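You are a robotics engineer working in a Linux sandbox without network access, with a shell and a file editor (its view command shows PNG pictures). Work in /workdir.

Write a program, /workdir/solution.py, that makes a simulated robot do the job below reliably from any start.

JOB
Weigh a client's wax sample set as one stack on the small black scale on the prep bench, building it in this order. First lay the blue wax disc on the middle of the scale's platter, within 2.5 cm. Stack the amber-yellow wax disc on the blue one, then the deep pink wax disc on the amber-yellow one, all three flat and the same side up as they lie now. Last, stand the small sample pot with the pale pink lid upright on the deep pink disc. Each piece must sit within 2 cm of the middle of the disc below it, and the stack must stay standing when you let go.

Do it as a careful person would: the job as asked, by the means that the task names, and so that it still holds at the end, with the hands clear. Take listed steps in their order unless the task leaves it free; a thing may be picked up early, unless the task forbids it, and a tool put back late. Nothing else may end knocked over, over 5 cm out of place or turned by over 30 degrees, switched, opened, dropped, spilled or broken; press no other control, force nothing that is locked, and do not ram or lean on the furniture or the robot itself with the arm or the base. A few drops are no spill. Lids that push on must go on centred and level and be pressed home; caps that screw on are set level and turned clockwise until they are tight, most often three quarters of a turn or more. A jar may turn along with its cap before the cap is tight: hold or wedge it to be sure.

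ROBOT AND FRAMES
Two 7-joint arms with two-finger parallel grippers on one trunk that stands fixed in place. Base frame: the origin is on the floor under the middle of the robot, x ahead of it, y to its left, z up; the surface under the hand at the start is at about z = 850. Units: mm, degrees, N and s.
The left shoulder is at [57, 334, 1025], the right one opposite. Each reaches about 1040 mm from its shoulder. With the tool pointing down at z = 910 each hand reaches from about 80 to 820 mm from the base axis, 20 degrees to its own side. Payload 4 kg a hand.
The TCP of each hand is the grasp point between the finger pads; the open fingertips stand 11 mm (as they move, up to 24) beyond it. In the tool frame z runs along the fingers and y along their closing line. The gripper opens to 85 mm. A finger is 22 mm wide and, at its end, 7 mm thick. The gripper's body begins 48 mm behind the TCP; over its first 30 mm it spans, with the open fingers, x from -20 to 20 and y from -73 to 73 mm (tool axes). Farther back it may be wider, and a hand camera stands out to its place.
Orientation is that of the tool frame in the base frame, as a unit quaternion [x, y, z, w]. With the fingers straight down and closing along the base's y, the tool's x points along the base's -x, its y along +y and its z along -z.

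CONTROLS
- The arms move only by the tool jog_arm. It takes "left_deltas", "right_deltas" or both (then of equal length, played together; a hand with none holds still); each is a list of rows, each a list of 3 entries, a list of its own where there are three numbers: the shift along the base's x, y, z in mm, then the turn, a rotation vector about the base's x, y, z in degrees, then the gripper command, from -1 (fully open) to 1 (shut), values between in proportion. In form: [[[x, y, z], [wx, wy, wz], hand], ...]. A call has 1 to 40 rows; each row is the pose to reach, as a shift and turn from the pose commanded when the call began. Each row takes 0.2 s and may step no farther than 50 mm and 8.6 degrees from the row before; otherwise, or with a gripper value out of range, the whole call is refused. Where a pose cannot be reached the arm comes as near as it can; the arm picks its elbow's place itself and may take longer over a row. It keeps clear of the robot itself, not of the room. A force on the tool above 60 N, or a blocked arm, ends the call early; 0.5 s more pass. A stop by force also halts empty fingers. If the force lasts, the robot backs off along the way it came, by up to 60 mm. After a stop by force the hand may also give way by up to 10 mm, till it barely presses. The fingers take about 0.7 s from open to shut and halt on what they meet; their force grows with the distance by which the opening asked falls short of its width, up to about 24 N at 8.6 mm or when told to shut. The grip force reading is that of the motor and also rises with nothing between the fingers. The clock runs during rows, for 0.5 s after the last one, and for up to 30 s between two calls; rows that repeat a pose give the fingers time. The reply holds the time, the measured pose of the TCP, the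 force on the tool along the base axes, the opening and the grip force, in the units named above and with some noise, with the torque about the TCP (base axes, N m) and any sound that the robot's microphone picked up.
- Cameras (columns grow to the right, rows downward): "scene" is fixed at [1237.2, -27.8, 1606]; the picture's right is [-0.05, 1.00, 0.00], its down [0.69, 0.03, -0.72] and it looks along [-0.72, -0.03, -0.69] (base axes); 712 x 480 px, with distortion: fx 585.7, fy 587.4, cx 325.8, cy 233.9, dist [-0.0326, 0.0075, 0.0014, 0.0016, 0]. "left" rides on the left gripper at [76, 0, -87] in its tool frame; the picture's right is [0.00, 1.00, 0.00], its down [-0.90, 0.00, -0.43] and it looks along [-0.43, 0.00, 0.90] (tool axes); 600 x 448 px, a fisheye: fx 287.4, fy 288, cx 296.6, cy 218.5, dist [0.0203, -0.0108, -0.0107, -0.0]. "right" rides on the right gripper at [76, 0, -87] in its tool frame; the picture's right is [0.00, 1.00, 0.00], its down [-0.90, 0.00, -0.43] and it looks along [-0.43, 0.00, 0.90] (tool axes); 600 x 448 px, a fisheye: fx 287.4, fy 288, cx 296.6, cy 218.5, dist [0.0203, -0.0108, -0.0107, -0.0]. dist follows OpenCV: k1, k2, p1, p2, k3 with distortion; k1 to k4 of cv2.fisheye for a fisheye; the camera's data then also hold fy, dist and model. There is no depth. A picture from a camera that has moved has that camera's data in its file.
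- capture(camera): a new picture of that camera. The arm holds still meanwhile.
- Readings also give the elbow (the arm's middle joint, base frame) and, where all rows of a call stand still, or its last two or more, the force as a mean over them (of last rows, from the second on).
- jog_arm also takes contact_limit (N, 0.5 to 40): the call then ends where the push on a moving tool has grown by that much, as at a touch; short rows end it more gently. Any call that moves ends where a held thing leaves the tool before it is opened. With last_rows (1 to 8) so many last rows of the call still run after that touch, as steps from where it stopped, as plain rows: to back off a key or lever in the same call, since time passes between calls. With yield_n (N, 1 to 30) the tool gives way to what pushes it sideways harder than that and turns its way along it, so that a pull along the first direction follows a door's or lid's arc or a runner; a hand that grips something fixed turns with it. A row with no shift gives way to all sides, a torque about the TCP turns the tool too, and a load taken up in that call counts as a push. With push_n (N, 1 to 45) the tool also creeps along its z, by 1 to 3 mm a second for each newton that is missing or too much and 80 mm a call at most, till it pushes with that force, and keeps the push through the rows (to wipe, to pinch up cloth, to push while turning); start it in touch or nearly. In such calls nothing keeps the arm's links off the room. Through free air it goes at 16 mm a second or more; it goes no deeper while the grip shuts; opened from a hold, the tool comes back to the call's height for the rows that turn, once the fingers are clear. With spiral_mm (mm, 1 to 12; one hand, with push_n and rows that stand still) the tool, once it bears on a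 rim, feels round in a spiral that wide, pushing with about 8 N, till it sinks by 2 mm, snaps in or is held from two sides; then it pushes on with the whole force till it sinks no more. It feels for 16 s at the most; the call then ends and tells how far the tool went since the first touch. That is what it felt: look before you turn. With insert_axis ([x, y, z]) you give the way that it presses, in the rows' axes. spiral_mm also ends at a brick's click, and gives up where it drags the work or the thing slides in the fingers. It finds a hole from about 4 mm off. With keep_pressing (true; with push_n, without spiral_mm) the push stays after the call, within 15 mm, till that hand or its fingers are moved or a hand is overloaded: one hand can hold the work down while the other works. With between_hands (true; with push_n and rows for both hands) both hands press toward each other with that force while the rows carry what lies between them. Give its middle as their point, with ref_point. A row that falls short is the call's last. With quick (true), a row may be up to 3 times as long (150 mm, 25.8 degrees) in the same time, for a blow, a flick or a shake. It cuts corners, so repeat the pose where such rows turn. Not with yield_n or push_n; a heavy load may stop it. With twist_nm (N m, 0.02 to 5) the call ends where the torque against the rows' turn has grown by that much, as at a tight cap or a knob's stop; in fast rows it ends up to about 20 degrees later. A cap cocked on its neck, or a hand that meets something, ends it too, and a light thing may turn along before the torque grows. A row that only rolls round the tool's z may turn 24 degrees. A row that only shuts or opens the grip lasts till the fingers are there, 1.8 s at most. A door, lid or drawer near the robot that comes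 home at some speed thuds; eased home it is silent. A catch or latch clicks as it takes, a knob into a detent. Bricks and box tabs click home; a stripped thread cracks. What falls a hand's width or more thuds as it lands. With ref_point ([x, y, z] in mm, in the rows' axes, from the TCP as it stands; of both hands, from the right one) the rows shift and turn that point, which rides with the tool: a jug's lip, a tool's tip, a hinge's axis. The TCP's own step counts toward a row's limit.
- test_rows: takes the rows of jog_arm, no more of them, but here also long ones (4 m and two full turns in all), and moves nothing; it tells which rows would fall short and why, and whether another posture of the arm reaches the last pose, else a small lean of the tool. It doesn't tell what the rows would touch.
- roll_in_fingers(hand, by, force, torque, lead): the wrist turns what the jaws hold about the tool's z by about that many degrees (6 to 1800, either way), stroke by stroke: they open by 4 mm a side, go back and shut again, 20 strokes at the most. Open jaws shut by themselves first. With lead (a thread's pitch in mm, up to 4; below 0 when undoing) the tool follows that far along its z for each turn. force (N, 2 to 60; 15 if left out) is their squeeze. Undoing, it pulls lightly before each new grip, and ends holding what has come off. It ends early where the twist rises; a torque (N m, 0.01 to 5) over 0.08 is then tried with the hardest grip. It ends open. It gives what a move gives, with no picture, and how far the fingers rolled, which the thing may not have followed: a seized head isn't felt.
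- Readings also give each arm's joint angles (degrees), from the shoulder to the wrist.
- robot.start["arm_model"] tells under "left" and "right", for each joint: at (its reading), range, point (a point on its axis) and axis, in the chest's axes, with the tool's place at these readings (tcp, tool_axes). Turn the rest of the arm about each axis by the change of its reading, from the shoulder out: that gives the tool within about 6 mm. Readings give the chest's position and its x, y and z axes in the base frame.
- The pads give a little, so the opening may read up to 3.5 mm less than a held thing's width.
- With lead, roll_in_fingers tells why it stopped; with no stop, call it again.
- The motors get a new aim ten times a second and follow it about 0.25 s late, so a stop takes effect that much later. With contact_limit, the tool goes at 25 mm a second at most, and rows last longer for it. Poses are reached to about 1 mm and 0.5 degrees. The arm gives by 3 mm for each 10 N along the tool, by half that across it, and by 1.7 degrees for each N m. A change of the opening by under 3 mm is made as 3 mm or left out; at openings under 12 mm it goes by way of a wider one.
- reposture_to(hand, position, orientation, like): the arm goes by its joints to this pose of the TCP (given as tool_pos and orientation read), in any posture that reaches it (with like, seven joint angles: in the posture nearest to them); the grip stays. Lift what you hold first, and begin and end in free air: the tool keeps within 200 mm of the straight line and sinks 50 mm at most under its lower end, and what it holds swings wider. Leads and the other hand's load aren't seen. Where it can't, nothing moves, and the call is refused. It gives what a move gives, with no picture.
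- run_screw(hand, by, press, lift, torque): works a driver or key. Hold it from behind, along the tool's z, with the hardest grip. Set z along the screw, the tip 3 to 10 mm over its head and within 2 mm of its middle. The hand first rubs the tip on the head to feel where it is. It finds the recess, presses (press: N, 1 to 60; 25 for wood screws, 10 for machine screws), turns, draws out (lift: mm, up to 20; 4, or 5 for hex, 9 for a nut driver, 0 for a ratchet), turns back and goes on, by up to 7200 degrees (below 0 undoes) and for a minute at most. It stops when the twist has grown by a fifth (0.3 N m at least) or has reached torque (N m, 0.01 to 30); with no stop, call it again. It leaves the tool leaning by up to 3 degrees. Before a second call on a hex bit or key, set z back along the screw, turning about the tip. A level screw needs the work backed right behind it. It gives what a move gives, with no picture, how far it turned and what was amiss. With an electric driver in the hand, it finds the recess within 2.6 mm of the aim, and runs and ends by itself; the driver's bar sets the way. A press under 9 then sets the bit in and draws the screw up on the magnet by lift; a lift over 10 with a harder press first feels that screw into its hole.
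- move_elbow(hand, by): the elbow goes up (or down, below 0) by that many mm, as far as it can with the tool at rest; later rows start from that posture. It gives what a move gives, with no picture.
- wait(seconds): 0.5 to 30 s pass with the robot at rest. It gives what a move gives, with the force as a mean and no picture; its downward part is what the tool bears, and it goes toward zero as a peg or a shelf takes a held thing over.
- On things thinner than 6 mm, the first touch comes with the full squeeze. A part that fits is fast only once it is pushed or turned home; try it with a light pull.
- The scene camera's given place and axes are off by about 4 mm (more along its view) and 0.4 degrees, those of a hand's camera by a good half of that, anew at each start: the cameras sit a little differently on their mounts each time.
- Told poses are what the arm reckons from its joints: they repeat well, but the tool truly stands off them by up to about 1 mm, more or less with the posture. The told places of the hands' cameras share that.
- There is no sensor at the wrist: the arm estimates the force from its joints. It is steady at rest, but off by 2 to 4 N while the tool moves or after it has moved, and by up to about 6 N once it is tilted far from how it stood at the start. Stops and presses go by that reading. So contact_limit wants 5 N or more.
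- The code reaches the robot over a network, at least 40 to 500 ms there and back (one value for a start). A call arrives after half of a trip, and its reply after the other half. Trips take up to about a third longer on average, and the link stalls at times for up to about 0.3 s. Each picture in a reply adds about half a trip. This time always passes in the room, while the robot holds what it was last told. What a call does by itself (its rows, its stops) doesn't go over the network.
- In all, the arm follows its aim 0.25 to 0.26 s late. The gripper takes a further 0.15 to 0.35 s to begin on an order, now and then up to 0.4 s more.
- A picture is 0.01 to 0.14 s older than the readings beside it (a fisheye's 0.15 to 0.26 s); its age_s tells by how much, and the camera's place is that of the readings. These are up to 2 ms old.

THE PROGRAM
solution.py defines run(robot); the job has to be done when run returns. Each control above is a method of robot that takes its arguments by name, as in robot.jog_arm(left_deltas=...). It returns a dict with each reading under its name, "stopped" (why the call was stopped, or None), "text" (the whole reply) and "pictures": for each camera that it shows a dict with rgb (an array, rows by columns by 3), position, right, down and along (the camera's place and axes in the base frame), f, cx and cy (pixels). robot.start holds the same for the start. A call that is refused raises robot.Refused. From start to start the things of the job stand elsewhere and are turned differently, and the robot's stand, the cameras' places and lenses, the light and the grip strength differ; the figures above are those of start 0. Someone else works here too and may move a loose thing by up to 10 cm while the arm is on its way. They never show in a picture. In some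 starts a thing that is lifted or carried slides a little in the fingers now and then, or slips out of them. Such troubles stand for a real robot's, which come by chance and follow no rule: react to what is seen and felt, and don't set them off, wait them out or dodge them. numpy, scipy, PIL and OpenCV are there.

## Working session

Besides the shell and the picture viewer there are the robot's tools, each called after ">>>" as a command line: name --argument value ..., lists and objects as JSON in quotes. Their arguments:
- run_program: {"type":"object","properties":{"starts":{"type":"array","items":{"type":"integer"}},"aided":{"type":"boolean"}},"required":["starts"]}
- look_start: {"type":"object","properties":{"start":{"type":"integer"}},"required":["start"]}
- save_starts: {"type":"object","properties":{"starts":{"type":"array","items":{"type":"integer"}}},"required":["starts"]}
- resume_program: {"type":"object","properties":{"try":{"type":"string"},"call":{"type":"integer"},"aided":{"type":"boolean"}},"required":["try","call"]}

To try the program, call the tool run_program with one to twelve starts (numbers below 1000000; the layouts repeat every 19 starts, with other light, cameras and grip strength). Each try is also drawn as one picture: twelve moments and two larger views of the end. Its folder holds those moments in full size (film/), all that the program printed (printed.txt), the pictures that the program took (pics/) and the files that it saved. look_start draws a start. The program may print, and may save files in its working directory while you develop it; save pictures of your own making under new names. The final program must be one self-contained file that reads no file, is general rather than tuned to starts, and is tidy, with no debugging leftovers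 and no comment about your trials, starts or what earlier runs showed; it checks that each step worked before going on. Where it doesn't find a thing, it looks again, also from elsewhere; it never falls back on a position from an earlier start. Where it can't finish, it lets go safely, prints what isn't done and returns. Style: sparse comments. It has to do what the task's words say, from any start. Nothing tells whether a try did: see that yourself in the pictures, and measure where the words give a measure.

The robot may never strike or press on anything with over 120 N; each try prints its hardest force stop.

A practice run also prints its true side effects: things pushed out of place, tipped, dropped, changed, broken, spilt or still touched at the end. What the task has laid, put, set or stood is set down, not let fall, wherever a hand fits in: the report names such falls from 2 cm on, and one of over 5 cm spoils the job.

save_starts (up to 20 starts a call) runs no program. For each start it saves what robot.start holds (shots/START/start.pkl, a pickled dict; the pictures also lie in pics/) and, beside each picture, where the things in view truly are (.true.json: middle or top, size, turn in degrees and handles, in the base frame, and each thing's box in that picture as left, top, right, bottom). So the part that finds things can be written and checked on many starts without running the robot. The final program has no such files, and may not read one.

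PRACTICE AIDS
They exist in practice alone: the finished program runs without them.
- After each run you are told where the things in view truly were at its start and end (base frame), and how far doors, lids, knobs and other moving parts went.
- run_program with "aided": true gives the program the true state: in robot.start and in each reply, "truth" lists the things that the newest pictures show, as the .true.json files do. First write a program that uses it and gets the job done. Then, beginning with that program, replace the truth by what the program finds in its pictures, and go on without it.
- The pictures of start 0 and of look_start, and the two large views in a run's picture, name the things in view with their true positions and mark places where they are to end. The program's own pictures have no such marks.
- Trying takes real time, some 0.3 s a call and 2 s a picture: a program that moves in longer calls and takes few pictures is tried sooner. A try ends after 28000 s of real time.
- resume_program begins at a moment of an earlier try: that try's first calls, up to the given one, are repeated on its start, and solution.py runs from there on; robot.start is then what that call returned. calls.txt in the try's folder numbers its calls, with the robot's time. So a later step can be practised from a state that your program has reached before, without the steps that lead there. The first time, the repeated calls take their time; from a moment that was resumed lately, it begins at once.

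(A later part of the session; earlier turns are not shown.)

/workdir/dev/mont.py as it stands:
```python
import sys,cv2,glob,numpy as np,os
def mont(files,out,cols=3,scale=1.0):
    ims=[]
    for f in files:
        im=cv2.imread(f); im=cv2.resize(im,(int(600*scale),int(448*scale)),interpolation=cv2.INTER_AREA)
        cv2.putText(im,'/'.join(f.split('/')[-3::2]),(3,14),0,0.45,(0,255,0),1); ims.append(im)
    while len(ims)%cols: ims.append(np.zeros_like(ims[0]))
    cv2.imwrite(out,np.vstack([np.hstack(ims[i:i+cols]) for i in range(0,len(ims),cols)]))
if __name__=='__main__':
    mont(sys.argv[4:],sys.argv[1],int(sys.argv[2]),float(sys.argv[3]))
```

>>> run_program --starts '[5]' --aided true

```text
start 5: the program ran to its end; ended at 85 s after 40 calls; force stops 0; side effects: honey wax tablet is still touched; picture: runs/003_start5/film.png
truly, at the start (base frame, mm): azulene wax tablet middle [666.0, 62.0, 858.0], turned -170.0 degrees; bench scale pan top [810.0, -220.0, 883.0], turned -90.0 degrees; honey wax tablet middle [492.0, 12.0, 858.0], turned 121.0 degrees; rose wax tablet middle [610.0, 338.0, 858.0], turned 119.0 degrees; sample pot of cream middle [648.0, 144.0, 859.0], turned -141.0 degrees; bench cloth middle [537.0, -148.0, 853.0], its own corners [[647.0, -241.0, 853.0], [632.0, -44.0, 854.0], [434.0, -58.0, 853.0], [449.0, -255.0, 853.0]], 100% lying open; open tub of contact gel middle [760.0, 290.0, 875.0], turned -90.0 degrees; prep bench second-row stack top drawer middle [617.0, 372.0, 698.0], slid to -0.0 (shut 0.0, open 343.0); gel spatula middle [740.0, 80.0, 855.0], turned 94.0 degrees
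truly, at the end (base frame, mm): azulene wax tablet middle [666.0, 62.0, 858.0], turned -170.0 degrees; bench scale pan top [810.0, -220.0, 883.0], turned -90.0 degrees; honey wax tablet middle [562.0, -15.0, 1159.0], turned 171.0 degrees; rose wax tablet middle [610.0, 338.0, 858.0], turned 119.0 degrees; sample pot of cream middle [648.0, 144.0, 859.0], turned -141.0 degrees; gel spatula middle [740.0, 80.0, 855.0], turned 94.0 degrees; clay brush middle [815.0, 70.0, 856.0], turned 87.0 degrees; bench cloth middle [537.0, -148.0, 853.0], its own corners [[647.0, -241.0, 853.0], [632.0, -44.0, 854.0], [434.0, -58.0, 853.0], [449.0, -255.0, 853.0]], 100% lying open; open tub of contact gel middle [760.0, 290.0, 875.0], turned -90.0 degrees; cordless firming wand power switch middle [910.0, 58.0, 882.0], turned to -7.0 degrees (shut -7.0, open 7.0); cordless firming wand middle [910.0, 71.0, 866.0], turned -90.0 degrees; bench scale tare button middle [724.0, -266.0, 875.0], slid to -0.0 (shut 0.0, open 3.0); bench scale middle [793.0, -220.0, 861.0], turned -90.0 degrees; bench scale platter middle [812.0, -220.0, 881.0], slid to 0.4 (shut 0.0, open 6.0); prep bench end stack top drawer middle [617.0, -89.0, 698.0], slid to 0.0 (shut 0.0, open 343.0); open tub of clay mask middle [910.0, 280.0, 875.0], turned -90.0 degrees
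truly, parts that move: prep bench second-row stack top drawer slides from 0 (shut) to 343 (open) mm: -0 at the start, -0 to -0 on the way, -0 at the end; prep bench end stack top drawer slides from 0 (shut) to 343 (open) mm: 0 at the start, 0 to 0 on the way, 0 at the end; cordless firming wand power switch turns from -7 (shut) to 7 (open) degrees: -7 at the start, -7 to -7 on the way, -7 at the end; bench scale tare button slides from 0 (shut) to 3 (open) mm: -0 at the start, -0 to -0 on the way, -0 at the end; prep bench end stack second drawer slides from 0 (shut) to 343 (open) mm: 0 at the start, 0 to 0 on the way, 0 at the end; bench scale platter slides from 0 (shut) to 6 (open) mm: 0.4 at the start, 0.4 to 0.4 on the way, 0.4 at the end
.9 909.9] [0.933, 0.25, 0.251, -0.066] 30.0 0.0 [-0.5, 0.8, -2.1] [67.5, 43.0, 37.5, 85.0, -33.8, 31.7, 10.0] []
right 38.0 None [559.7 129.6 910. ] [0.967, 0.256, -0.001, 0.0] 40.1 0.0 [-0.6, 0.2, 0.7] [49.3, 60.9, 27.4, 33.0, -23.8, 89.2, -5.1] []
right 39.2 None [559.8 130.8 882.2] [0.967, 0.256, -0.001, -0.001] 40.1 0.0 [-0.4, -1.6, 1.2] [49.8, 61.7, 27.0, 36.6, -23.8, 85.1, -4.4] []
right 44.8 stopped in row 25 (right hand): the force on the tool changed by as much as was asked; the commanded pose now lies on the row's line, as far along as the tool got [560.2 129.7 872.1] [0.967, 0.256, -0.001, -0.001] 40.5 0.2 [0.0, -1.4, 1.7] [49.9, 62.0, 26.8, 37.9, -23.7, 83.5, -4.1] []
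time_s: 44.8
left_tool_pos: [349.6, 519.8, 1150.2]
left_orientation: [0.0, 1.0, -0.001, 0.001]
left_ft_force: [1.0, 0.9, 1.6]
left_moment: [0.02, 0.06, -0.09]
left_opening: 85.1
left_grip_force: 0.1
l
   wait [560.4, 129.7, 872.1] [0.5, -1.3, 1.0]
right 46.9 None [560.  129.8 909.9] [0.967, 0.256, -0.001, -0.001] 40.5 0.0 [-0.2, 0.5, 1.0] [49.1, 60.8, 26.6, 33.1, -23.1, 89.0, -5.3] []
right 49.1 None [487.4  10.2 918.5] [0.951, 0.168, 0.256, -0.044] 56.0 0.1 [0.2, 0.5, 0.2] [80.4, 31.3, 50.2, 110.7, -36.6, 22.3, 10.2] []
right 51.3 None [487.3  10.1 877.4] [0.951, 0.168, 0.255, -0.043] 56.4 0.1 [-1.0, -0.6, -0.3] [74.3, 34.0, 41.2, 113.0, -41.0, 15.0, 13.9] []
right 54.2 None [487.3  10.2 877.7] [0.951, 0.168, 0.255, -0.043] 38.8 17.5 [-1.0, -0.6, -0.1] [74.3, 33.9, 41.3, 113.0, -40.9, 15.1, 13.9] []
right 55.2 None [486.9  10.4 918. ] [0.951, 0.169, 0.255, -0.043] 38.8 17.0 [-0.2, -0.6, -0.8] [80.1, 31.3, 49.6, 110.6, -35.7, 22.2, 9.4] []
right 57.7 None [ 559.8  -20.  1100.4] [0.791, 0.553, 0.213, -0.15] 38.8 17.4 [0.7, -0.3, 0.2] [37.8, 24.0, 28.3, 75.9, -39.0, 69.0, 66.7] []
right 60.6 None [ 561.2  -20.  1099.2] [0.527, 0.368, 0.628, -0.439] 38.8 17.1 [1.7, -1.4, -0.3] [8.2, 41.9, 6.8, 116.7, -116.9, 94.9, 158.4] []
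left 62.9 None [ 520.4  329.6 1149.5] [0.0, 1.0, 0.001, -0.001] 85.1 0.0 [0.4, 0.3, 0.3] [35.0, 28.5, 66.2, 63.3, -26.5, 102.9, -158.0] []
right 80.0 None [ 560.1  -20.1 1130.5] [0.348, 0.244, 0.743, -0.517] 38.8 17.3 [1.3, -1.9, -1.7] [3.7, 60.2, -11.2, 108.5, -121.7, 115.3, 174.0] []
right 82.8 None [ 559.4  -19.8 1150.1] [0.71, 0.494, 0.411, -0.287] 38.8 17.3 [0.0, 0.3, -1.7] [13.9, 16.7, 7.8, 96.6, -70.8, 57.3, 99.7] []
right 84.7 None [ 560.1  -20.4 1179.1] [0.793, 0.552, 0.21, -0.148] 38.8 17.0 [0.9, 0.0, -0.7] [29.8, 23.2, 17.0, 60.8, -31.2, 79.8, 55.6] []
```

```bash
cd /workdir; grep -E "^(right|left) [0-9]|wait" runs/003_start5/printed.txt | sed 's/the force on the tool changed.*got/CONTACT/' | cut -c1-150 | head -24; ls runs/003_start5/pics/*.png; python3 dev/mont.py dev/a.png 3 1 $(ls runs/003_start5/pics/*.png | tail -n 7 | head -6)
```

```text
left 2.4 None [ 349.6  519.8 1150.2] [0.0, 1.0, -0.001, 0.001] 85.1 0.0 [1.1, 0.5, 1.5] [31.1, 7.9, 76.0, 84.5, -7.9, 93.6, -135.6] []
right 5.9 None [ 369.   -73.2 1149.2] [1.0, -0.001, 0.002, -0.002] 85.1 0.1 [-1.0, -1.2, 0.2] [83.0, 16.7, 62.0, 75.5, -14.9, 96.0, -23.8] []
right 8.8 None [559.3 130.2 908.9] [0.934, 0.25, 0.248, -0.064] 55.3 0.0 [-0.3, -0.3, -0.2] [69.0, 43.8, 40.1, 84.7, -36.2, 33.2, 11.4] []
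right 10.0 None [560.5 129.4 882.5] [0.934, 0.249, 0.249, -0.064] 55.3 0.1 [-1.0, -0.2, 0.2] [67.6, 45.5, 37.4, 86.3, -37.7, 29.2, 13.0] []
right 15.7 stopped in row 25 (right hand): CONTACT [559.9 129.9 872.8] [0.934, 0.25, 0.249, -0.065] 55.3 0.1 [-0.3, -0.8, 0.8] [67.0, 46.1, 36.3, 86.9
   wait [559.9, 130.0, 872.8] [-0.4, -0.7, 0.8]
right 17.8 None [560.  130.1 909.6] [0.934, 0.249, 0.249, -0.064] 55.3 0.1 [-1.2, 0.2, -0.5] [68.5, 43.6, 39.3, 84.6, -35.3, 32.8, 10.8] []
right 19.1 None [560.2 130.2 909.7] [0.934, 0.249, 0.249, -0.064] 40.5 0.1 [-1.1, -0.3, -0.5] [68.5, 43.6, 39.3, 84.6, -35.3, 32.8, 10.8] []
right 20.4 None [560.1 129.8 882. ] [0.932, 0.253, 0.25, -0.066] 40.5 0.1 [-0.3, 0.3, 0.5] [66.9, 45.1, 36.1, 86.6, -36.8, 28.5, 13.1] []
right 25.1 stopped in row 21 (right hand): CONTACT [560.  129.7 874.6] [0.932, 0.253, 0.251, -0.068] 40.5 0.0 [-0.3, 0.9, 0.6] [66.2, 45.4, 35.0, 87.2
   wait [560.1, 128.6, 874.8] [0.2, 1.3, 0.3]
right 27.3 None [559.3 129.4 909.9] [0.932, 0.254, 0.25, -0.068] 40.5 0.0 [0.2, -0.4, -0.9] [67.6, 42.9, 37.7, 85.3, -34.7, 31.8, 11.3] []
right 28.7 None [560.5 129.6 909.8] [0.933, 0.25, 0.251, -0.067] 30.4 0.1 [-1.7, -0.2, -1.1] [67.9, 43.2, 38.1, 85.1, -34.6, 31.9, 10.6] []
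right 29.9 None [559.7 130.4 881.7] [0.933, 0.249, 0.251, -0.066] 30.0 0.1 [-0.7, 0.9, 0.6] [66.7, 45.0, 35.6, 86.7, -36.0, 28.0, 11.8] []
right 34.4 stopped in row 19 (right hand): CONTACT [560.  130.3 875.7] [0.933, 0.249, 0.251, -0.067] 30.0 0.1 [0.8, -0.3, 1.1] [66.3, 45.4, 34.8, 87.0
   wait [560.1, 130.7, 875.7] [0.9, 0.2, 0.3]
right 36.3 None [560.6 129.9 909.9] [0.933, 0.25, 0.251, -0.066] 30.0 0.0 [-0.5, 0.8, -2.1] [67.5, 43.0, 37.5, 85.0, -33.8, 31.7, 10.0] []
right 38.0 None [559.7 129.6 910. ] [0.967, 0.256, -0.001, 0.0] 40.1 0.0 [-0.6, 0.2, 0.7] [49.3, 60.9, 27.4, 33.0, -23.8, 89.2, -5.1] []
right 39.2 None [559.8 130.8 882.2] [0.967, 0.256, -0.001, -0.001] 40.1 0.0 [-0.4, -1.6, 1.2] [49.8, 61.7, 27.0, 36.6, -23.8, 85.1, -4.4] []
right 44.8 stopped in row 25 (right hand): CONTACT [560.2 129.7 872.1] [0.967, 0.256, -0.001, -0.001] 40.5 0.2 [0.0, -1.4, 1.7] [49.9, 62.0, 26.8, 37.
   wait [560.4, 129.7, 872.1] [0.5, -1.3, 1.0]
right 46.9 None [560.  129.8 909.9] [0.967, 0.256, -0.001, -0.001] 40.5 0.0 [-0.2, 0.5, 1.0] [49.1, 60.8, 26.6, 33.1, -23.1, 89.0, -5.3] []
right 49.1 None [487.4  10.2 918.5] [0.951, 0.168, 0.256, -0.044] 56.0 0.1 [0.2, 0.5, 0.2] [80.4, 31.3, 50.2, 110.7, -36.6, 22.3, 10.2] []
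right 51.3 None [487.3  10.1 877.4] [0.951, 0.168, 0.255, -0.043] 56.4 0.1 [-1.0, -0.6, -0.3] [74.3, 34.0, 41.2, 113.0, -41.0, 15.0, 13.9] []
runs/003_start5/pics/000_left.png
runs/003_start5/pics/000_right.png
runs/003_start5/pics/000_scene.png
runs/003_start5/pics/031_right.png
runs/003_start5/pics/034_right.png
runs/003_start5/pics/042_left.png
runs/003_start5/pics/044_left.png
runs/003_start5/pics/046_left.png
runs/003_start5/pics/049_left.png
runs/003_start5/pics/050_right.png
```

View /workdir/dev/a.png

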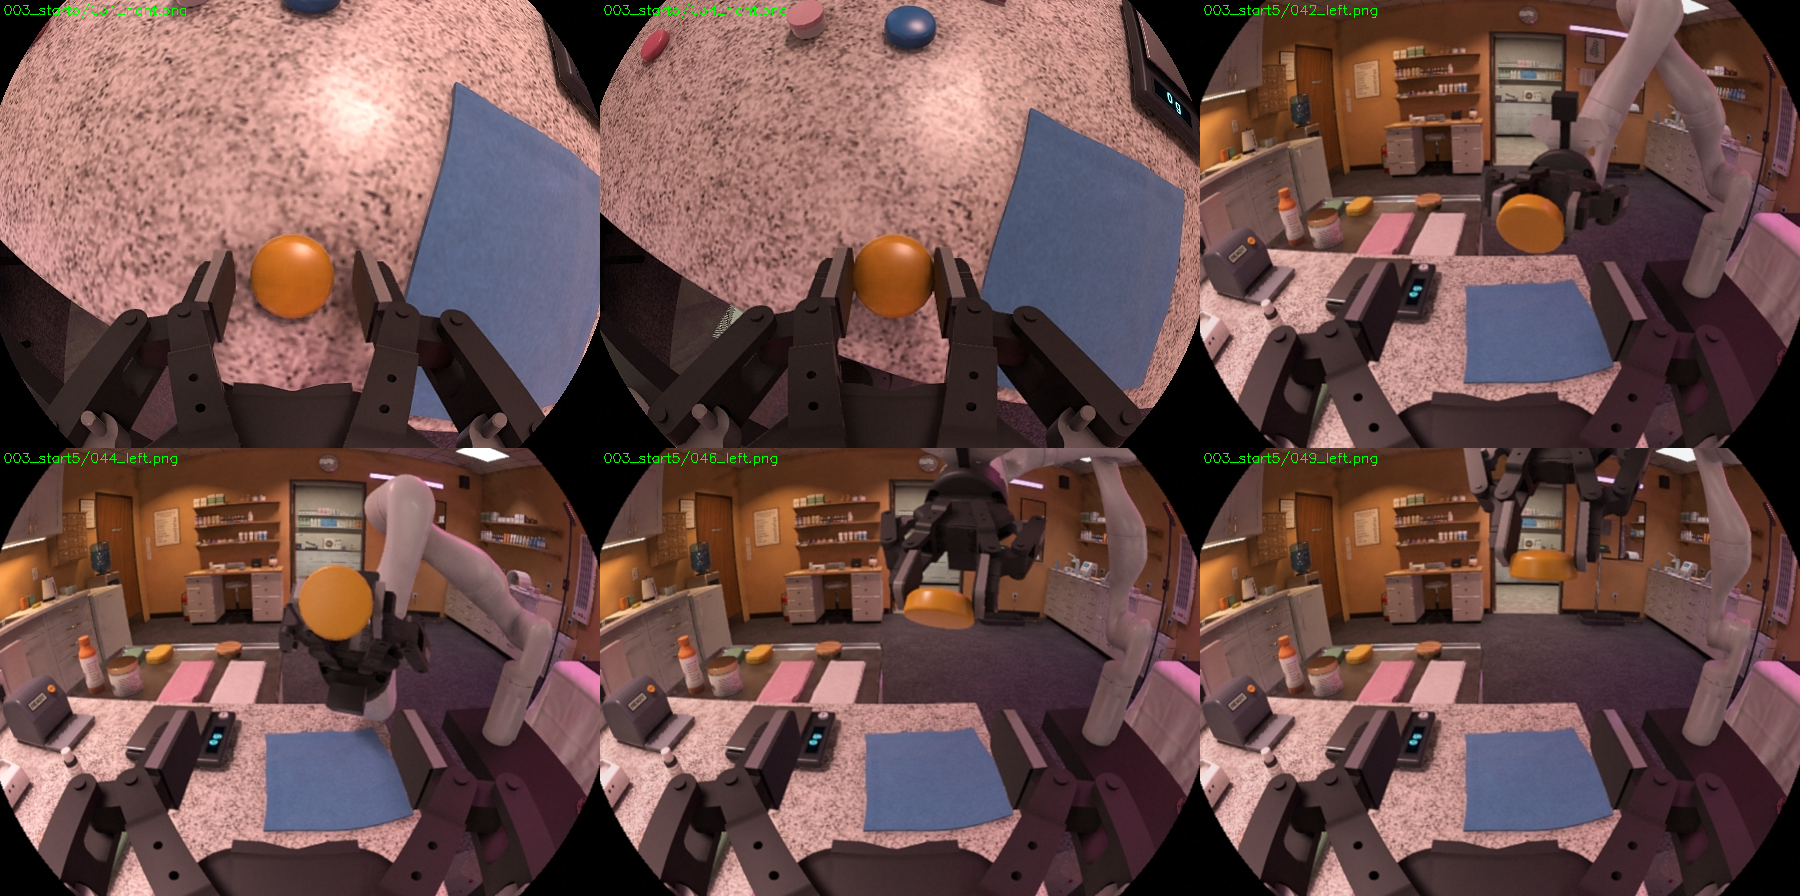

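```bash
cd /workdir; python3 - <<'E'
import cv2,numpy as np
P='runs/003_start5/pics/'
c=[(P+'049_left.png',343,112),(P+'046_left.png',340,155),(P+'044_left.png',337,155),('runs/002_start0/pics/013_right.png',367,72),('runs/002_start0/pics/037_right.png',115,283),('runs/002_start0/pics/096_right.png',303,280)]
o=[cv2.resize(cv2.imread(f)[y-55:y+55,x-55:x+55],None,fx=4,fy=4,interpolation=cv2.INTER_CUBIC) for f,x,y in c]
cv2.imwrite('dev/a.png',np.vstack([np.hstack(o[:3]),np.hstack(o[3:])]))
E
```

```text
(no output)
```

View /workdir/dev/a.png

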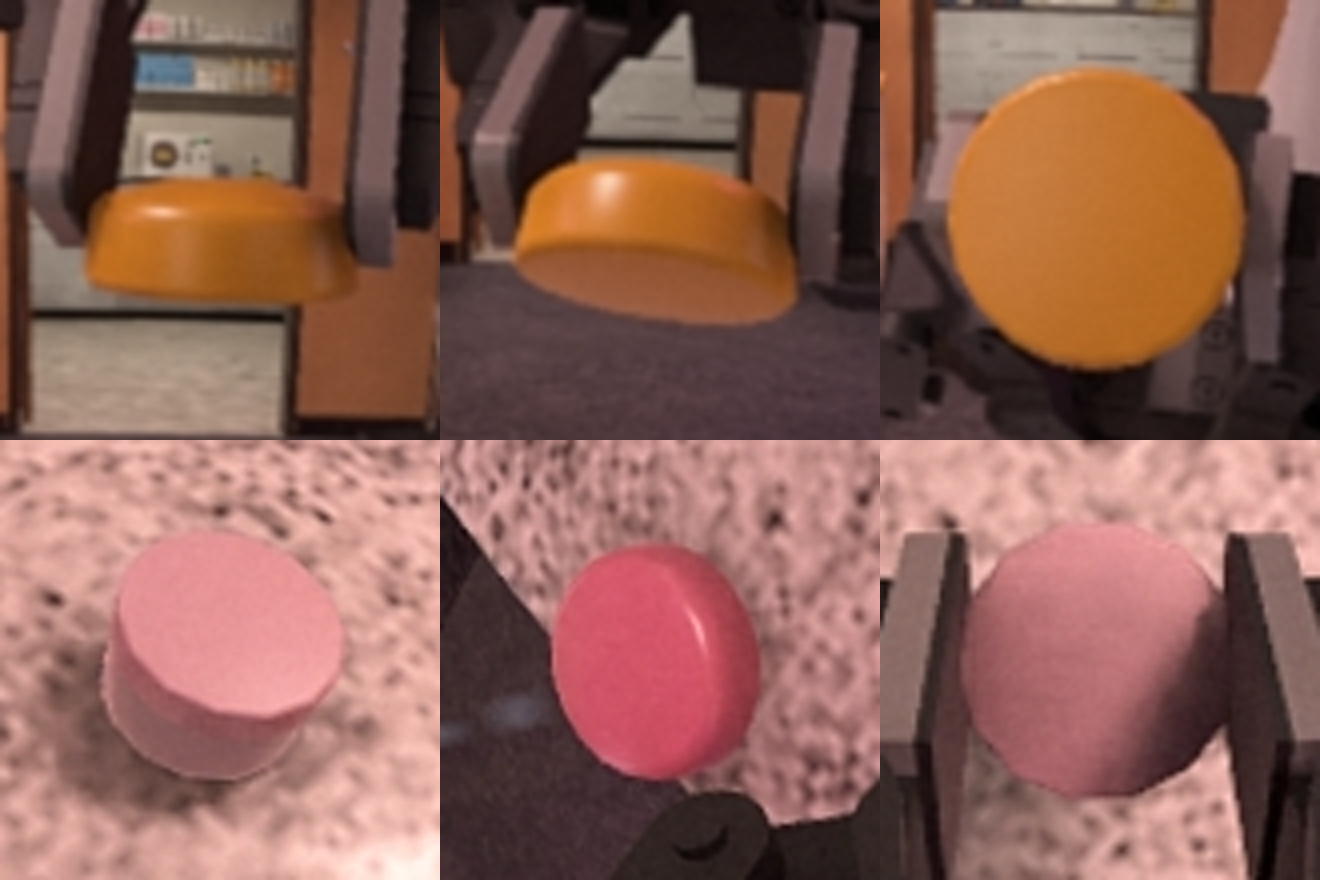

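>>> save_starts --starts '[19,20,21,22,23,24,25,26,27,28,29,30,31,32,33,34,35,36,37,38]'

```text
shots/19: start.pkl, pics/000_scene.true.json, pics/000_right.true.json, pics/000_left.true.json
shots/20: start.pkl, pics/000_scene.true.json, pics/000_right.true.json, pics/000_left.true.json
shots/21: start.pkl, pics/000_scene.true.json, pics/000_right.true.json, pics/000_left.true.json
shots/22: start.pkl, pics/000_scene.true.json, pics/000_right.true.json, pics/000_left.true.json
shots/23: start.pkl, pics/000_scene.true.json, pics/000_right.true.json, pics/000_left.true.json
shots/24: start.pkl, pics/000_scene.true.json, pics/000_right.true.json, pics/000_left.true.json
shots/25: start.pkl, pics/000_scene.true.json, pics/000_right.true.json, pics/000_left.true.json
shots/26: start.pkl, pics/000_scene.true.json, pics/000_right.true.json, pics/000_left.true.json
shots/27: start.pkl, pics/000_scene.true.json, pics/000_right.true.json, pics/000_left.true.json
shots/28: start.pkl, pics/000_scene.true.json, pics/000_right.true.json, pics/000_left.true.json
shots/29: start.pkl, pics/000_scene.true.json, pics/000_right.true.json, pics/000_left.true.json
shots/30: start.pkl, pics/000_scene.true.json, pics/000_right.true.json, pics/000_left.true.json
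shots/31: start.pkl, pics/000_scene.true.json, pics/000_right.true.json, pics/000_left.true.json
shots/32: start.pkl, pics/000_scene.true.json, pics/000_right.true.json, pics/000_left.true.json
shots/33: start.pkl, pics/000_scene.true.json, pics/000_right.true.json, pics/000_left.true.json
shots/34: start.pkl, pics/000_scene.true.json, pics/000_right.true.json, pics/000_left.true.json
shots/35: start.pkl, pics/000_scene.true.json, pics/000_right.true.json, pics/000_left.true.json
shots/36: start.pkl, pics/000_scene.true.json, pics/000_right.true.json, pics/000_left.true.json
shots/37: start.pkl, pics/000_scene.true.json, pics/000_right.true.json, pics/000_left.true.json
shots/38: start.pkl, pics/000_scene.true.json, pics/000_right.true.json, pics/000_left.true.json
```

>>> save_starts --starts '[39,40,41,42,43,44,45,46,47,48,49,50,51,52,53,54,55,56,57,58]'

```text
shots/39: start.pkl, pics/000_scene.true.json, pics/000_right.true.json, pics/000_left.true.json
shots/40: start.pkl, pics/000_scene.true.json, pics/000_right.true.json, pics/000_left.true.json
shots/41: start.pkl, pics/000_scene.true.json, pics/000_right.true.json, pics/000_left.true.json
shots/42: start.pkl, pics/000_scene.true.json, pics/000_right.true.json, pics/000_left.true.json
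shots/43: start.pkl, pics/000_scene.true.json, pics/000_right.true.json, pics/000_left.true.json
shots/44: start.pkl, pics/000_scene.true.json, pics/000_right.true.json, pics/000_left.true.json
shots/45: start.pkl, pics/000_scene.true.json, pics/000_right.true.json, pics/000_left.true.json
shots/46: start.pkl, pics/000_scene.true.json, pics/000_right.true.json, pics/000_left.true.json
shots/47: start.pkl, pics/000_scene.true.json, pics/000_right.true.json, pics/000_left.true.json
shots/48: start.pkl, pics/000_scene.true.json, pics/000_right.true.json, pics/000_left.true.json
shots/49: start.pkl, pics/000_scene.true.json, pics/000_right.true.json, pics/000_left.true.json
shots/50: start.pkl, pics/000_scene.true.json, pics/000_right.true.json, pics/000_left.true.json
shots/51: start.pkl, pics/000_scene.true.json, pics/000_right.true.json, pics/000_left.true.json
shots/52: start.pkl, pics/000_scene.true.json, pics/000_right.true.json, pics/000_left.true.json
shots/53: start.pkl, pics/000_scene.true.json, pics/000_right.true.json, pics/000_left.true.json
shots/54: start.pkl, pics/000_scene.true.json, pics/000_right.true.json, pics/000_left.true.json
shots/55: start.pkl, pics/000_scene.true.json, pics/000_right.true.json, pics/000_left.true.json
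shots/56: start.pkl, pics/000_scene.true.json, pics/000_right.true.json, pics/000_left.true.json
shots/57: start.pkl, pics/000_scene.true.json, pics/000_right.true.json, pics/000_left.true.json
shots/58: start.pkl, pics/000_scene.true.json, pics/000_right.true.json, pics/000_left.true.json
```

```bash
cd /workdir; cat > solution.py <<'E'
import numpy as np, pickle
from scipy.spatial.transform import Rotation as Rot

def attitude(yaw, lean=30):
    y, l = np.radians([yaw, lean])
    z = np.array([np.sin(l)*np.cos(y), np.sin(l)*np.sin(y), -np.cos(l)])
    x = np.array([np.cos(l)*np.cos(y), np.cos(l)*np.sin(y), np.sin(l)])
    return Rot.from_matrix(np.c_[x, np.cross(z, x), z])
def U(yaw): return np.array([np.cos(np.radians(yaw)), np.sin(np.radians(yaw)), 0])
out = open('trace.txt', 'w')
class Arm:
    def __init__(s, robot, side):
        s.robot, s.side, s.r, s.g = robot, side, robot.start, -1.0
        s.sh = np.array([60, 335. if side == 'left' else -335.])
    @property
    def pos(s): return np.array(s.r[s.side+'_tool_pos'], float)
    @property
    def rot(s): return Rot.from_quat(s.r[s.side+'_orientation'])
    @property
    def opening(s): return s.r[s.side+'_opening']
    def jog(s, rows, **k):
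        s.r = s.robot.jog_arm(**{s.side+'_deltas': rows}, **k)
        print(s.side, s.r['time_s'], s.r['stopped'], s.pos, s.r[s.side+'_opening'], s.r[s.side+'_grip_force'], s.r[s.side+'_ft_force'], s.r[s.side+'_joint angles'], [l for l in s.r['text'].split('\n') if 'sound' in l or 'short' in l], file=out, flush=True)
        return s.r['stopped']
    def move(s, p, R=None, step=35, **k):
        d = np.array(p)-s.pos
        w = np.zeros(3) if R is None else (R*s.rot.inv()).as_rotvec(degrees=True)
        n = min(40, int(max(np.linalg.norm(d)/step, np.linalg.norm(w)/7))+1)
        return s.jog([[(d*i/n).tolist(), (w*i/n).tolist(), s.g] for i in range(1, n+1)], **k)
    def grip(s, w):
        s.g = 1-2*w/85
        s.jog([[[0,0,0],[0,0,0],s.g]]*2)
    def flip(s):
        m = s.robot.start['arm_model'][s.side]
        sign = -np.sign(m['at'][6]*m['axis'][6][2])
        s.jog([[[0,0,0],[0,0,sign*180*i/9], s.g] for i in range(1,10)])
    def bearing(s, c): return np.degrees(np.arctan2(*(np.array(c[:2])-s.sh)[::-1]))

def run(robot):
    T = {t['name']: t for t in robot.start['truth']}
    R = Arm(robot, 'right'); L = Arm(robot, 'left')
    log = []
    def cap(a, tag, n=None):
        c = a.side if a else 'scene'
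        r = robot.capture(camera=c); T.update({t['name']: t for t in r['truth']})
        log.append(dict(tag=tag, name=n, cam=c, pic=r['pictures'][c], truth=r['truth'], tcp=a.pos if a else None, rot=a.rot.as_quat() if a else None, opening=a.opening if a else None))
        if n: print('   ', tag, n, T[n]['centre'], T[n]['tilt'], (np.array(T[n]['centre'])-a.pos).round(1) if a else '', file=out, flush=True)
    def where(n): return np.array(T[n]['centre'], float)
    park = [330, 560, 1150]
    L.move(park); L.flip(); R.flip()
    pan = np.array(T['bench scale pan']['top'], float)
    yp = R.bearing(pan)
    R.move(pan+[0, 0, 130]-60*U(yp), attitude(yp)); cap(R, 'scale'); cap(None, 'scale')
    def pick(a, n):
        w = T[n]['size'][0]
        c = where(n); yaw = a.bearing(c)
        if a is L and c[0] > 690: yaw += 45 if c[1] < T.get('open tub of contact gel', {'centre': [0, 340]})['centre'][1] else -45
        u = U(yaw)
        g = np.r_[c[:2], T[n]['foot_top_z'][0]+26.3]-5*u
        a.g = 1-2*(w+14)/85
        if a.pos[2] < 985: a.move(np.r_[a.pos[:2], 1000])
        a.move(g+[0,0,110]-30*u, attitude(yaw)); cap(a, 'hover', n)
        if np.linalg.norm(where(n)-c) > 3: return False
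        a.move(g+[0,0,32]); cap(a, 'low', n)
        if np.linalg.norm(where(n)-c) > 3: print('moved', n); return False
        a.move(g+[0,0,2], step=10, contact_limit=8)
        a.move(g-[0,0,9], step=0.8, contact_limit=5)
        print('touch', round(a.pos[2]-T[n]['foot_top_z'][0], 1), file=out)
        a.move(np.r_[g[:2], a.pos[2]+3.2]); cap(a, 'at', n)
        if np.linalg.norm(where(n)-c) > 3: print('moved late', n); return False
        a.grip(w-13)
        if a.opening < w-6: print('missed', n); return False
        st = a.move(a.pos+[0,0,28], step=14); cap(a, 'lifted', n)
        if a.opening < w-6: print('lost lifting', n, where(n), T[n]['tilt']); return False
        return True
    def place(a, n, spot, via):
        w = T[n]['size'][0]
        yaw = a.bearing(spot); u = U(yaw)
        p = spot+[0,0,26.3]-5*u
        for q in via+[p+[0,0,10]-45*u+45*U(yaw+90)]:
            st = a.move(q, attitude(yaw), step=25)
            if st or a.opening < w-6:
                cap(a, 'lost', n); cap(None, 'lost', n); print('lost', n, a.pos, where(n), T[n]['tilt']); return False
        cap(a, 'before', n)
        off = where(n)-a.pos
        p[:2] = spot[:2]-off[:2]
        a.move(p+[0,0,8], step=15); cap(a, 'over', n)
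        if a.opening < w-6: print('lost over', n, where(n), T[n]['tilt']); return False
        a.move(p-[0,0,7], step=0.8, contact_limit=5); cap(a, 'down', n)
        print('set', n, round(a.pos[2]-spot[2], 1), where(n)-a.pos, T[n]['tilt'], a.opening)
        a.grip(w+14)
        a.move(a.pos+[0,0,30], step=15)
        a.move(p+[0,0,70]-30*u); cap(a, 'after', n)
        return True
    spot = pan.copy()
    for n in ['azulene wax tablet', 'honey wax tablet', 'rose wax tablet', 'sample pot of cream']:
        for attempt in range(8):
            cap(None, 'find', n)
            c = where(n)
            if np.linalg.norm(c[:2]-R.sh) > 850:
                R.move(np.r_[R.pos[:2], 1050]); R.move([560, -330, 1080], attitude(0))
                if pick(L, n):
                    others = [where(m) for m in T if ('tablet' in m or 'pot' in m) and m != n]
                    cand = [np.array([x, y, 850.]) for x in (500, 560, 620) for y in (90, 130, 170, 210)]
                    s = max(cand, key=lambda q: min(120, min(np.linalg.norm(q[:2]-o[:2]) for o in others)))
                    place(L, n, s, [])
                L.move(np.r_[L.pos[:2], 1050]); L.move(park, attitude(0))
                continue
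            if not pick(R, n): continue
            if place(R, n, spot, [np.r_[pan[0]-110, pan[1]+130, 905], np.r_[pan[0]-100, pan[1]+115, spot[2]+38]]): break
        spot = np.r_[where(n)[:2], T[n]['foot_top_z'][1]]
    cap(None, 'end')
    pickle.dump(log, open('log.pkl', 'wb'))
E
```

```text
(no output)
```

>>> run_program --starts '[1,2,12]' --aided true

```text
start 1: the program ran to its end; ended at 141 s after 113 calls; force stops 0; side effects: none; picture: runs/006_start1/film.png
truly, at the start (base frame, mm): azulene wax tablet middle [728.0, -58.0, 858.0], turned -137.0 degrees; bench scale pan top [810.0, -220.0, 883.0], turned -90.0 degrees; honey wax tablet middle [556.0, 159.0, 858.0], turned 166.0 degrees; rose wax tablet middle [437.0, 228.0, 858.0], turned -169.0 degrees; sample pot of cream middle [571.0, 32.0, 859.0], turned -177.0 degrees; bench cloth middle [537.0, -148.0, 853.0], its own corners [[647.0, -241.0, 853.0], [632.0, -44.0, 854.0], [434.0, -58.0, 853.0], [449.0, -255.0, 853.0]], 100% lying open; gel spatula middle [740.0, 80.0, 855.0], turned 94.0 degrees; open tub of contact gel middle [760.0, 290.0, 875.0], turned -90.0 degrees; bench scale tare button middle [724.0, -266.0, 875.0], slid to -0.0 (shut 0.0, open 3.0); clay brush middle [815.0, 70.0, 856.0], turned 87.0 degrees
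truly, at the end (base frame, mm): azulene wax tablet middle [809.0, -220.0, 890.0], turned -151.0 degrees; bench scale pan top [810.0, -220.0, 882.0], turned -90.0 degrees; honey wax tablet middle [808.0, -221.0, 906.0], turned 125.0 degrees; rose wax tablet middle [809.0, -221.0, 922.0], turned 143.0 degrees; sample pot of cream middle [808.0, -221.0, 940.0], turned 155.0 degrees; bench scale platter middle [812.0, -220.0, 880.0], slid to 0.7 (shut 0.0, open 6.0); bench scale tare button middle [724.0, -266.0, 875.0], slid to -0.0 (shut 0.0, open 3.0); bench scale middle [793.0, -220.0, 861.0], turned -90.0 degrees; vial of black lash tint middle [950.0, -90.0, 883.0], turned -110.0 degrees; bench cloth middle [537.0, -148.0, 853.0], its own corners [[647.0, -241.0, 853.0], [632.0, -44.0, 854.0], [434.0, -58.0, 853.0], [449.0, -255.0, 853.0]], 100% lying open; compress cloth middle [739.0, -496.0, 818.0], its own corners [[682.0, -626.0, 815.0], [686.0, -625.0, 821.0], [690.0, -367.0, 821.0], [685.0, -367.0, 815.0]], 51% lying open; gel spatula middle [740.0, 80.0, 855.0], turned 94.0 degrees; label printer print button middle [1105.0, -230.0, 942.0], slid to -0.0 (shut 0.0, open 3.0); cordless firming wand power switch middle [910.0, 58.0, 882.0], turned to -7.0 degrees (shut -7.0, open 7.0); clay brush middle [815.0, 70.0, 856.0], turned 87.0 degrees; compress cloth middle [889.0, -497.0, 818.0], its own corners [[843.0, -632.0, 815.0], [847.0, -631.0, 821.0], [835.0, -377.0, 821.0], [830.0, -377.0, 815.0]], 51% lying open
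truly, parts that move: bench scale tare button slides from 0 (shut) to 3 (open) mm: -0 at the start, -0 to -0 on the way, -0 at the end; bench scale platter slides from 0 (shut) to 6 (open) mm: 0.4 at the start, 0.4 to 3 on the way, 0.7 at the end; cordless firming wand power switch turns from -7 (shut) to 7 (open) degrees: -7 at the start, -7 to -7 on the way, -7 at the end; label printer print button slides from 0 (shut) to 3 (open) mm: -0 at the start, -0 to -0 on the way, -0 at the end; prep bench end stack top drawer slides from 0 (shut) to 343 (open) mm: 0 at the start, 0 to 0 on the way, 0 at the end; prep bench second-row stack top drawer slides from 0 (shut) to 343 (open) mm: -0 at the start, -0 to -0 on the way, -0 at the end; prep bench second-row stack second drawer slides from 0 (shut) to 343 (open) mm: 0 at the start, 0 to 0 on the way, 0 at the end; prep bench end stack second drawer slides from 0 (shut) to 343 (open) mm: 0 at the start, 0 to 0 on the way, 0 at the end
set azulene wax tablet 22.0 [  4.7   0.1 -16. ] 0 40.3
moved honey wax tablet
set honey wax tablet 23.2 [  5.6   0.8 -17.2] 0 40.0
set rose wax tablet 23.1 [  4.    1.  -17.1] 1 39.7
set sample pot of cream 25.4 [  5.3   0.7 -17.4] 0 30.7

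start 2: the program ran to its end; ended at 183 s after 138 calls; force stops 0; side effects: none; picture: runs/006_start2/film.png
truly, at the start (base frame, mm): azulene wax tablet middle [471.0, 64.0, 858.0], turned 97.0 degrees; bench scale pan top [810.0, -170.0, 883.0], turned -90.0 degrees; honey wax tablet middle [640.0, 317.0, 858.0], turned -54.0 degrees; rose wax tablet middle [485.0, 372.0, 858.0], turned 34.0 degrees; sample pot of cream middle [606.0, 246.0, 859.0], turned 49.0 degrees; bench cloth middle [537.0, -98.0, 853.0], its own corners [[647.0, -191.0, 853.0], [632.0, 6.0, 854.0], [434.0, -8.0, 853.0], [449.0, -205.0, 853.0]], 100% lying open; bench scale tare button middle [724.0, -216.0, 875.0], slid to -0.0 (shut 0.0, open 3.0); bench scale middle [793.0, -170.0, 861.0], turned -90.0 degrees; gel spatula middle [740.0, 130.0, 855.0], turned 94.0 degrees; bench scale platter middle [812.0, -170.0, 881.0], slid to 0.4 (shut 0.0, open 6.0); open tub of contact gel middle [760.0, 340.0, 875.0], turned -90.0 degrees; prep bench end stack top drawer middle [617.0, -39.0, 698.0], slid to 0.0 (shut 0.0, open 343.0)
truly, at the end (base frame, mm): azulene wax tablet middle [810.0, -169.0, 890.0], turned 65.0 degrees; bench scale pan top [810.0, -170.0, 882.0], turned -90.0 degrees; honey wax tablet middle [810.0, -169.0, 906.0], turned -118.0 degrees; rose wax tablet middle [809.0, -169.0, 922.0], turned -13.0 degrees; sample pot of cream middle [808.0, -169.0, 940.0], turned 14.0 degrees; bench scale platter middle [812.0, -170.0, 880.0], slid to 0.7 (shut 0.0, open 6.0); bench scale tare button middle [724.0, -216.0, 875.0], slid to -0.0 (shut 0.0, open 3.0); bench scale middle [793.0, -170.0, 861.0], turned -90.0 degrees; vial of black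 lash tint middle [950.0, -40.0, 883.0], turned -110.0 degrees; bench cloth middle [537.0, -98.0, 853.0], its own corners [[647.0, -191.0, 853.0], [632.0, 6.0, 854.0], [434.0, -8.0, 853.0], [449.0, -205.0, 853.0]], 100% lying open; gel spatula middle [740.0, 130.0, 855.0], turned 94.0 degrees; label printer print button middle [1105.0, -180.0, 942.0], slid to -0.0 (shut 0.0, open 3.0); compress cloth middle [739.0, -446.0, 818.0], its own corners [[682.0, -576.0, 815.0], [686.0, -575.0, 821.0], [690.0, -317.0, 821.0], [685.0, -317.0, 815.0]], 51% lying open; cordless firming wand power switch middle [910.0, 108.0, 882.0], turned to -7.0 degrees (shut -7.0, open 7.0); clay brush middle [815.0, 120.0, 856.0], turned 87.0 degrees; cordless firming wand middle [910.0, 121.0, 866.0], turned -90.0 degrees
truly, parts that move: bench scale tare button slides from 0 (shut) to 3 (open) mm: -0 at the start, -0 to -0 on the way, -0 at the end; bench scale platter slides from 0 (shut) to 6 (open) mm: 0.4 at the start, 0.4 to 3 on the way, 0.7 at the end; prep bench end stack top drawer slides from 0 (shut) to 343 (open) mm: 0 at the start, 0 to 0 on the way, 0 at the end; cordless firming wand power switch turns from -7 (shut) to 7 (open) degrees: -7 at the start, -7 to -7 on the way, -7 at the end; label printer print button slides from 0 (shut) to 3 (open) mm: -0 at the start, -0 to -0 on the way, -0 at the end; prep bench end stack second drawer slides from 0 (shut) to 343 (open) mm: 0 at the start, 0 to 0 on the way, 0 at the end; prep bench second-row stack top drawer slides from 0 (shut) to 343 (open) mm: -0 at the start, -0 to -0 on the way, -0 at the end
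set azulene wax tablet 24.0 [  5.    1.4 -17. ] 1 39.7
moved honey wax tablet
set honey wax tablet 24.7 [  4.   -1.8 -16.7] 0 40.3
set honey wax tablet 22.6 [  5.    1.8 -17.6] 0 40.0
set rose wax tablet 23.0 [  4.8   1.4 -17. ] 0 39.7
set sample pot of cream 25.6 [  5.5   1.4 -17.6] 0 30.7

start 12: the program ran to its end; ended at 220 s after 165 calls; force stops 0; side effects: none; picture: runs/006_start12/film.png
truly, at the start (base frame, mm): azulene wax tablet middle [718.0, 315.0, 858.0], turned 171.0 degrees; bench scale pan top [860.0, -170.0, 883.0], turned -90.0 degrees; honey wax tablet middle [598.0, 242.0, 858.0], turned -97.0 degrees; rose wax tablet middle [518.0, 251.0, 858.0], turned 163.0 degrees; sample pot of cream middle [785.0, 253.0, 859.0], turned -73.0 degrees; bench cloth middle [587.0, -98.0, 853.0], its own corners [[697.0, -191.0, 853.0], [682.0, 6.0, 854.0], [484.0, -8.0, 853.0], [499.0, -205.0, 853.0]], 100% lying open; bench scale tare button middle [774.0, -216.0, 875.0], slid to -0.0 (shut 0.0, open 3.0); open tub of contact gel middle [810.0, 340.0, 875.0], turned -90.0 degrees; prep bench end stack top drawer middle [667.0, -39.0, 698.0], slid to 0.0 (shut 0.0, open 343.0); prep bench second-row stack top drawer middle [667.0, 422.0, 698.0], slid to -0.0 (shut 0.0, open 343.0); bench scale middle [843.0, -170.0, 861.0], turned -90.0 degrees; gel spatula middle [790.0, 130.0, 855.0], turned 94.0 degrees
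truly, at the end (base frame, mm): azulene wax tablet middle [861.0, -170.0, 890.0], turned 66.0 degrees; bench scale pan top [860.0, -170.0, 882.0], turned -90.0 degrees; honey wax tablet middle [861.0, -170.0, 906.0], turned -131.0 degrees; rose wax tablet middle [861.0, -169.0, 922.0], turned 123.0 degrees; sample pot of cream middle [863.0, -170.0, 940.0], turned -163.0 degrees; bench scale platter middle [862.0, -170.0, 880.0], slid to 0.7 (shut 0.0, open 6.0); bench scale middle [843.0, -170.0, 861.0], turned -90.0 degrees; bench scale tare button middle [774.0, -216.0, 875.0], slid to -0.0 (shut 0.0, open 3.0); vial of black lash tint middle [1000.0, -40.0, 883.0], turned -110.0 degrees; bench cloth middle [587.0, -98.0, 853.0], its own corners [[697.0, -191.0, 853.0], [682.0, 6.0, 854.0], [484.0, -8.0, 853.0], [499.0, -205.0, 853.0]], 100% lying open; label printer print button middle [1155.0, -180.0, 942.0], slid to -0.0 (shut 0.0, open 3.0); compress cloth middle [789.0, -446.0, 818.0], its own corners [[732.0, -576.0, 815.0], [736.0, -575.0, 821.0], [740.0, -317.0, 821.0], [735.0, -317.0, 815.0]], 51% lying open; gel spatula middle [790.0, 130.0, 855.0], turned 94.0 degrees; cordless firming wand power switch middle [960.0, 108.0, 882.0], turned to -7.0 degrees (shut -7.0, open 7.0); clay brush middle [865.0, 120.0, 856.0], turned 87.0 degrees; compress cloth middle [939.0, -447.0, 818.0], its own corners [[893.0, -582.0, 815.0], [897.0, -581.0, 821.0], [885.0, -327.0, 821.0], [880.0, -327.0, 815.0]], 51% lying open
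truly, parts that move: bench scale tare button slides from 0 (shut) to 3 (open) mm: -0 at the start, -0 to -0 on the way, -0 at the end; prep bench end stack top drawer slides from 0 (shut) to 343 (open) mm: 0 at the start, 0 to 0 on the way, 0 at the end; prep bench second-row stack top drawer slides from 0 (shut) to 343 (open) mm: -0 at the start, -0 to -0 on the way, -0 at the end; bench scale platter slides from 0 (shut) to 6 (open) mm: 0.4 at the start, 0.4 to 2.1 on the way, 0.7 at the end; cordless firming wand power switch turns from -7 (shut) to 7 (open) degrees: -7 at the start, -7 to -7 on the way, -7 at the end; label printer print button slides from 0 (shut) to 3 (open) mm: -0 at the start, -0 to -0 on the way, -0 at the end; tint shaker start button slides from 0 (shut) to 3 (open) mm: -0 at the start, -0 to -0 on the way, -0 at the end; mask mixer start button slides from 0 (shut) to 3 (open) mm: -0 at the start, -0 to -0 on the way, -0 at the end
set azulene wax tablet 33.3 [  6.3  -4.3 -24.3] 3 35.1
set azulene wax tablet 29.3 [  6.6   2.2 -23.3] 0 36.0
set honey wax tablet 28.3 [  6.5   1.5 -22.3] 4 36.8
set rose wax tablet 25.2 [  3.8   1.3 -18.2] 0 39.6
moved sample pot of cream
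set sample pot of cream 27.2 [  4.4  -2.9 -17.2] 0 30.4
set sample pot of cream 25.5 [  5.7   2.2 -17.5] 0 30.8
```

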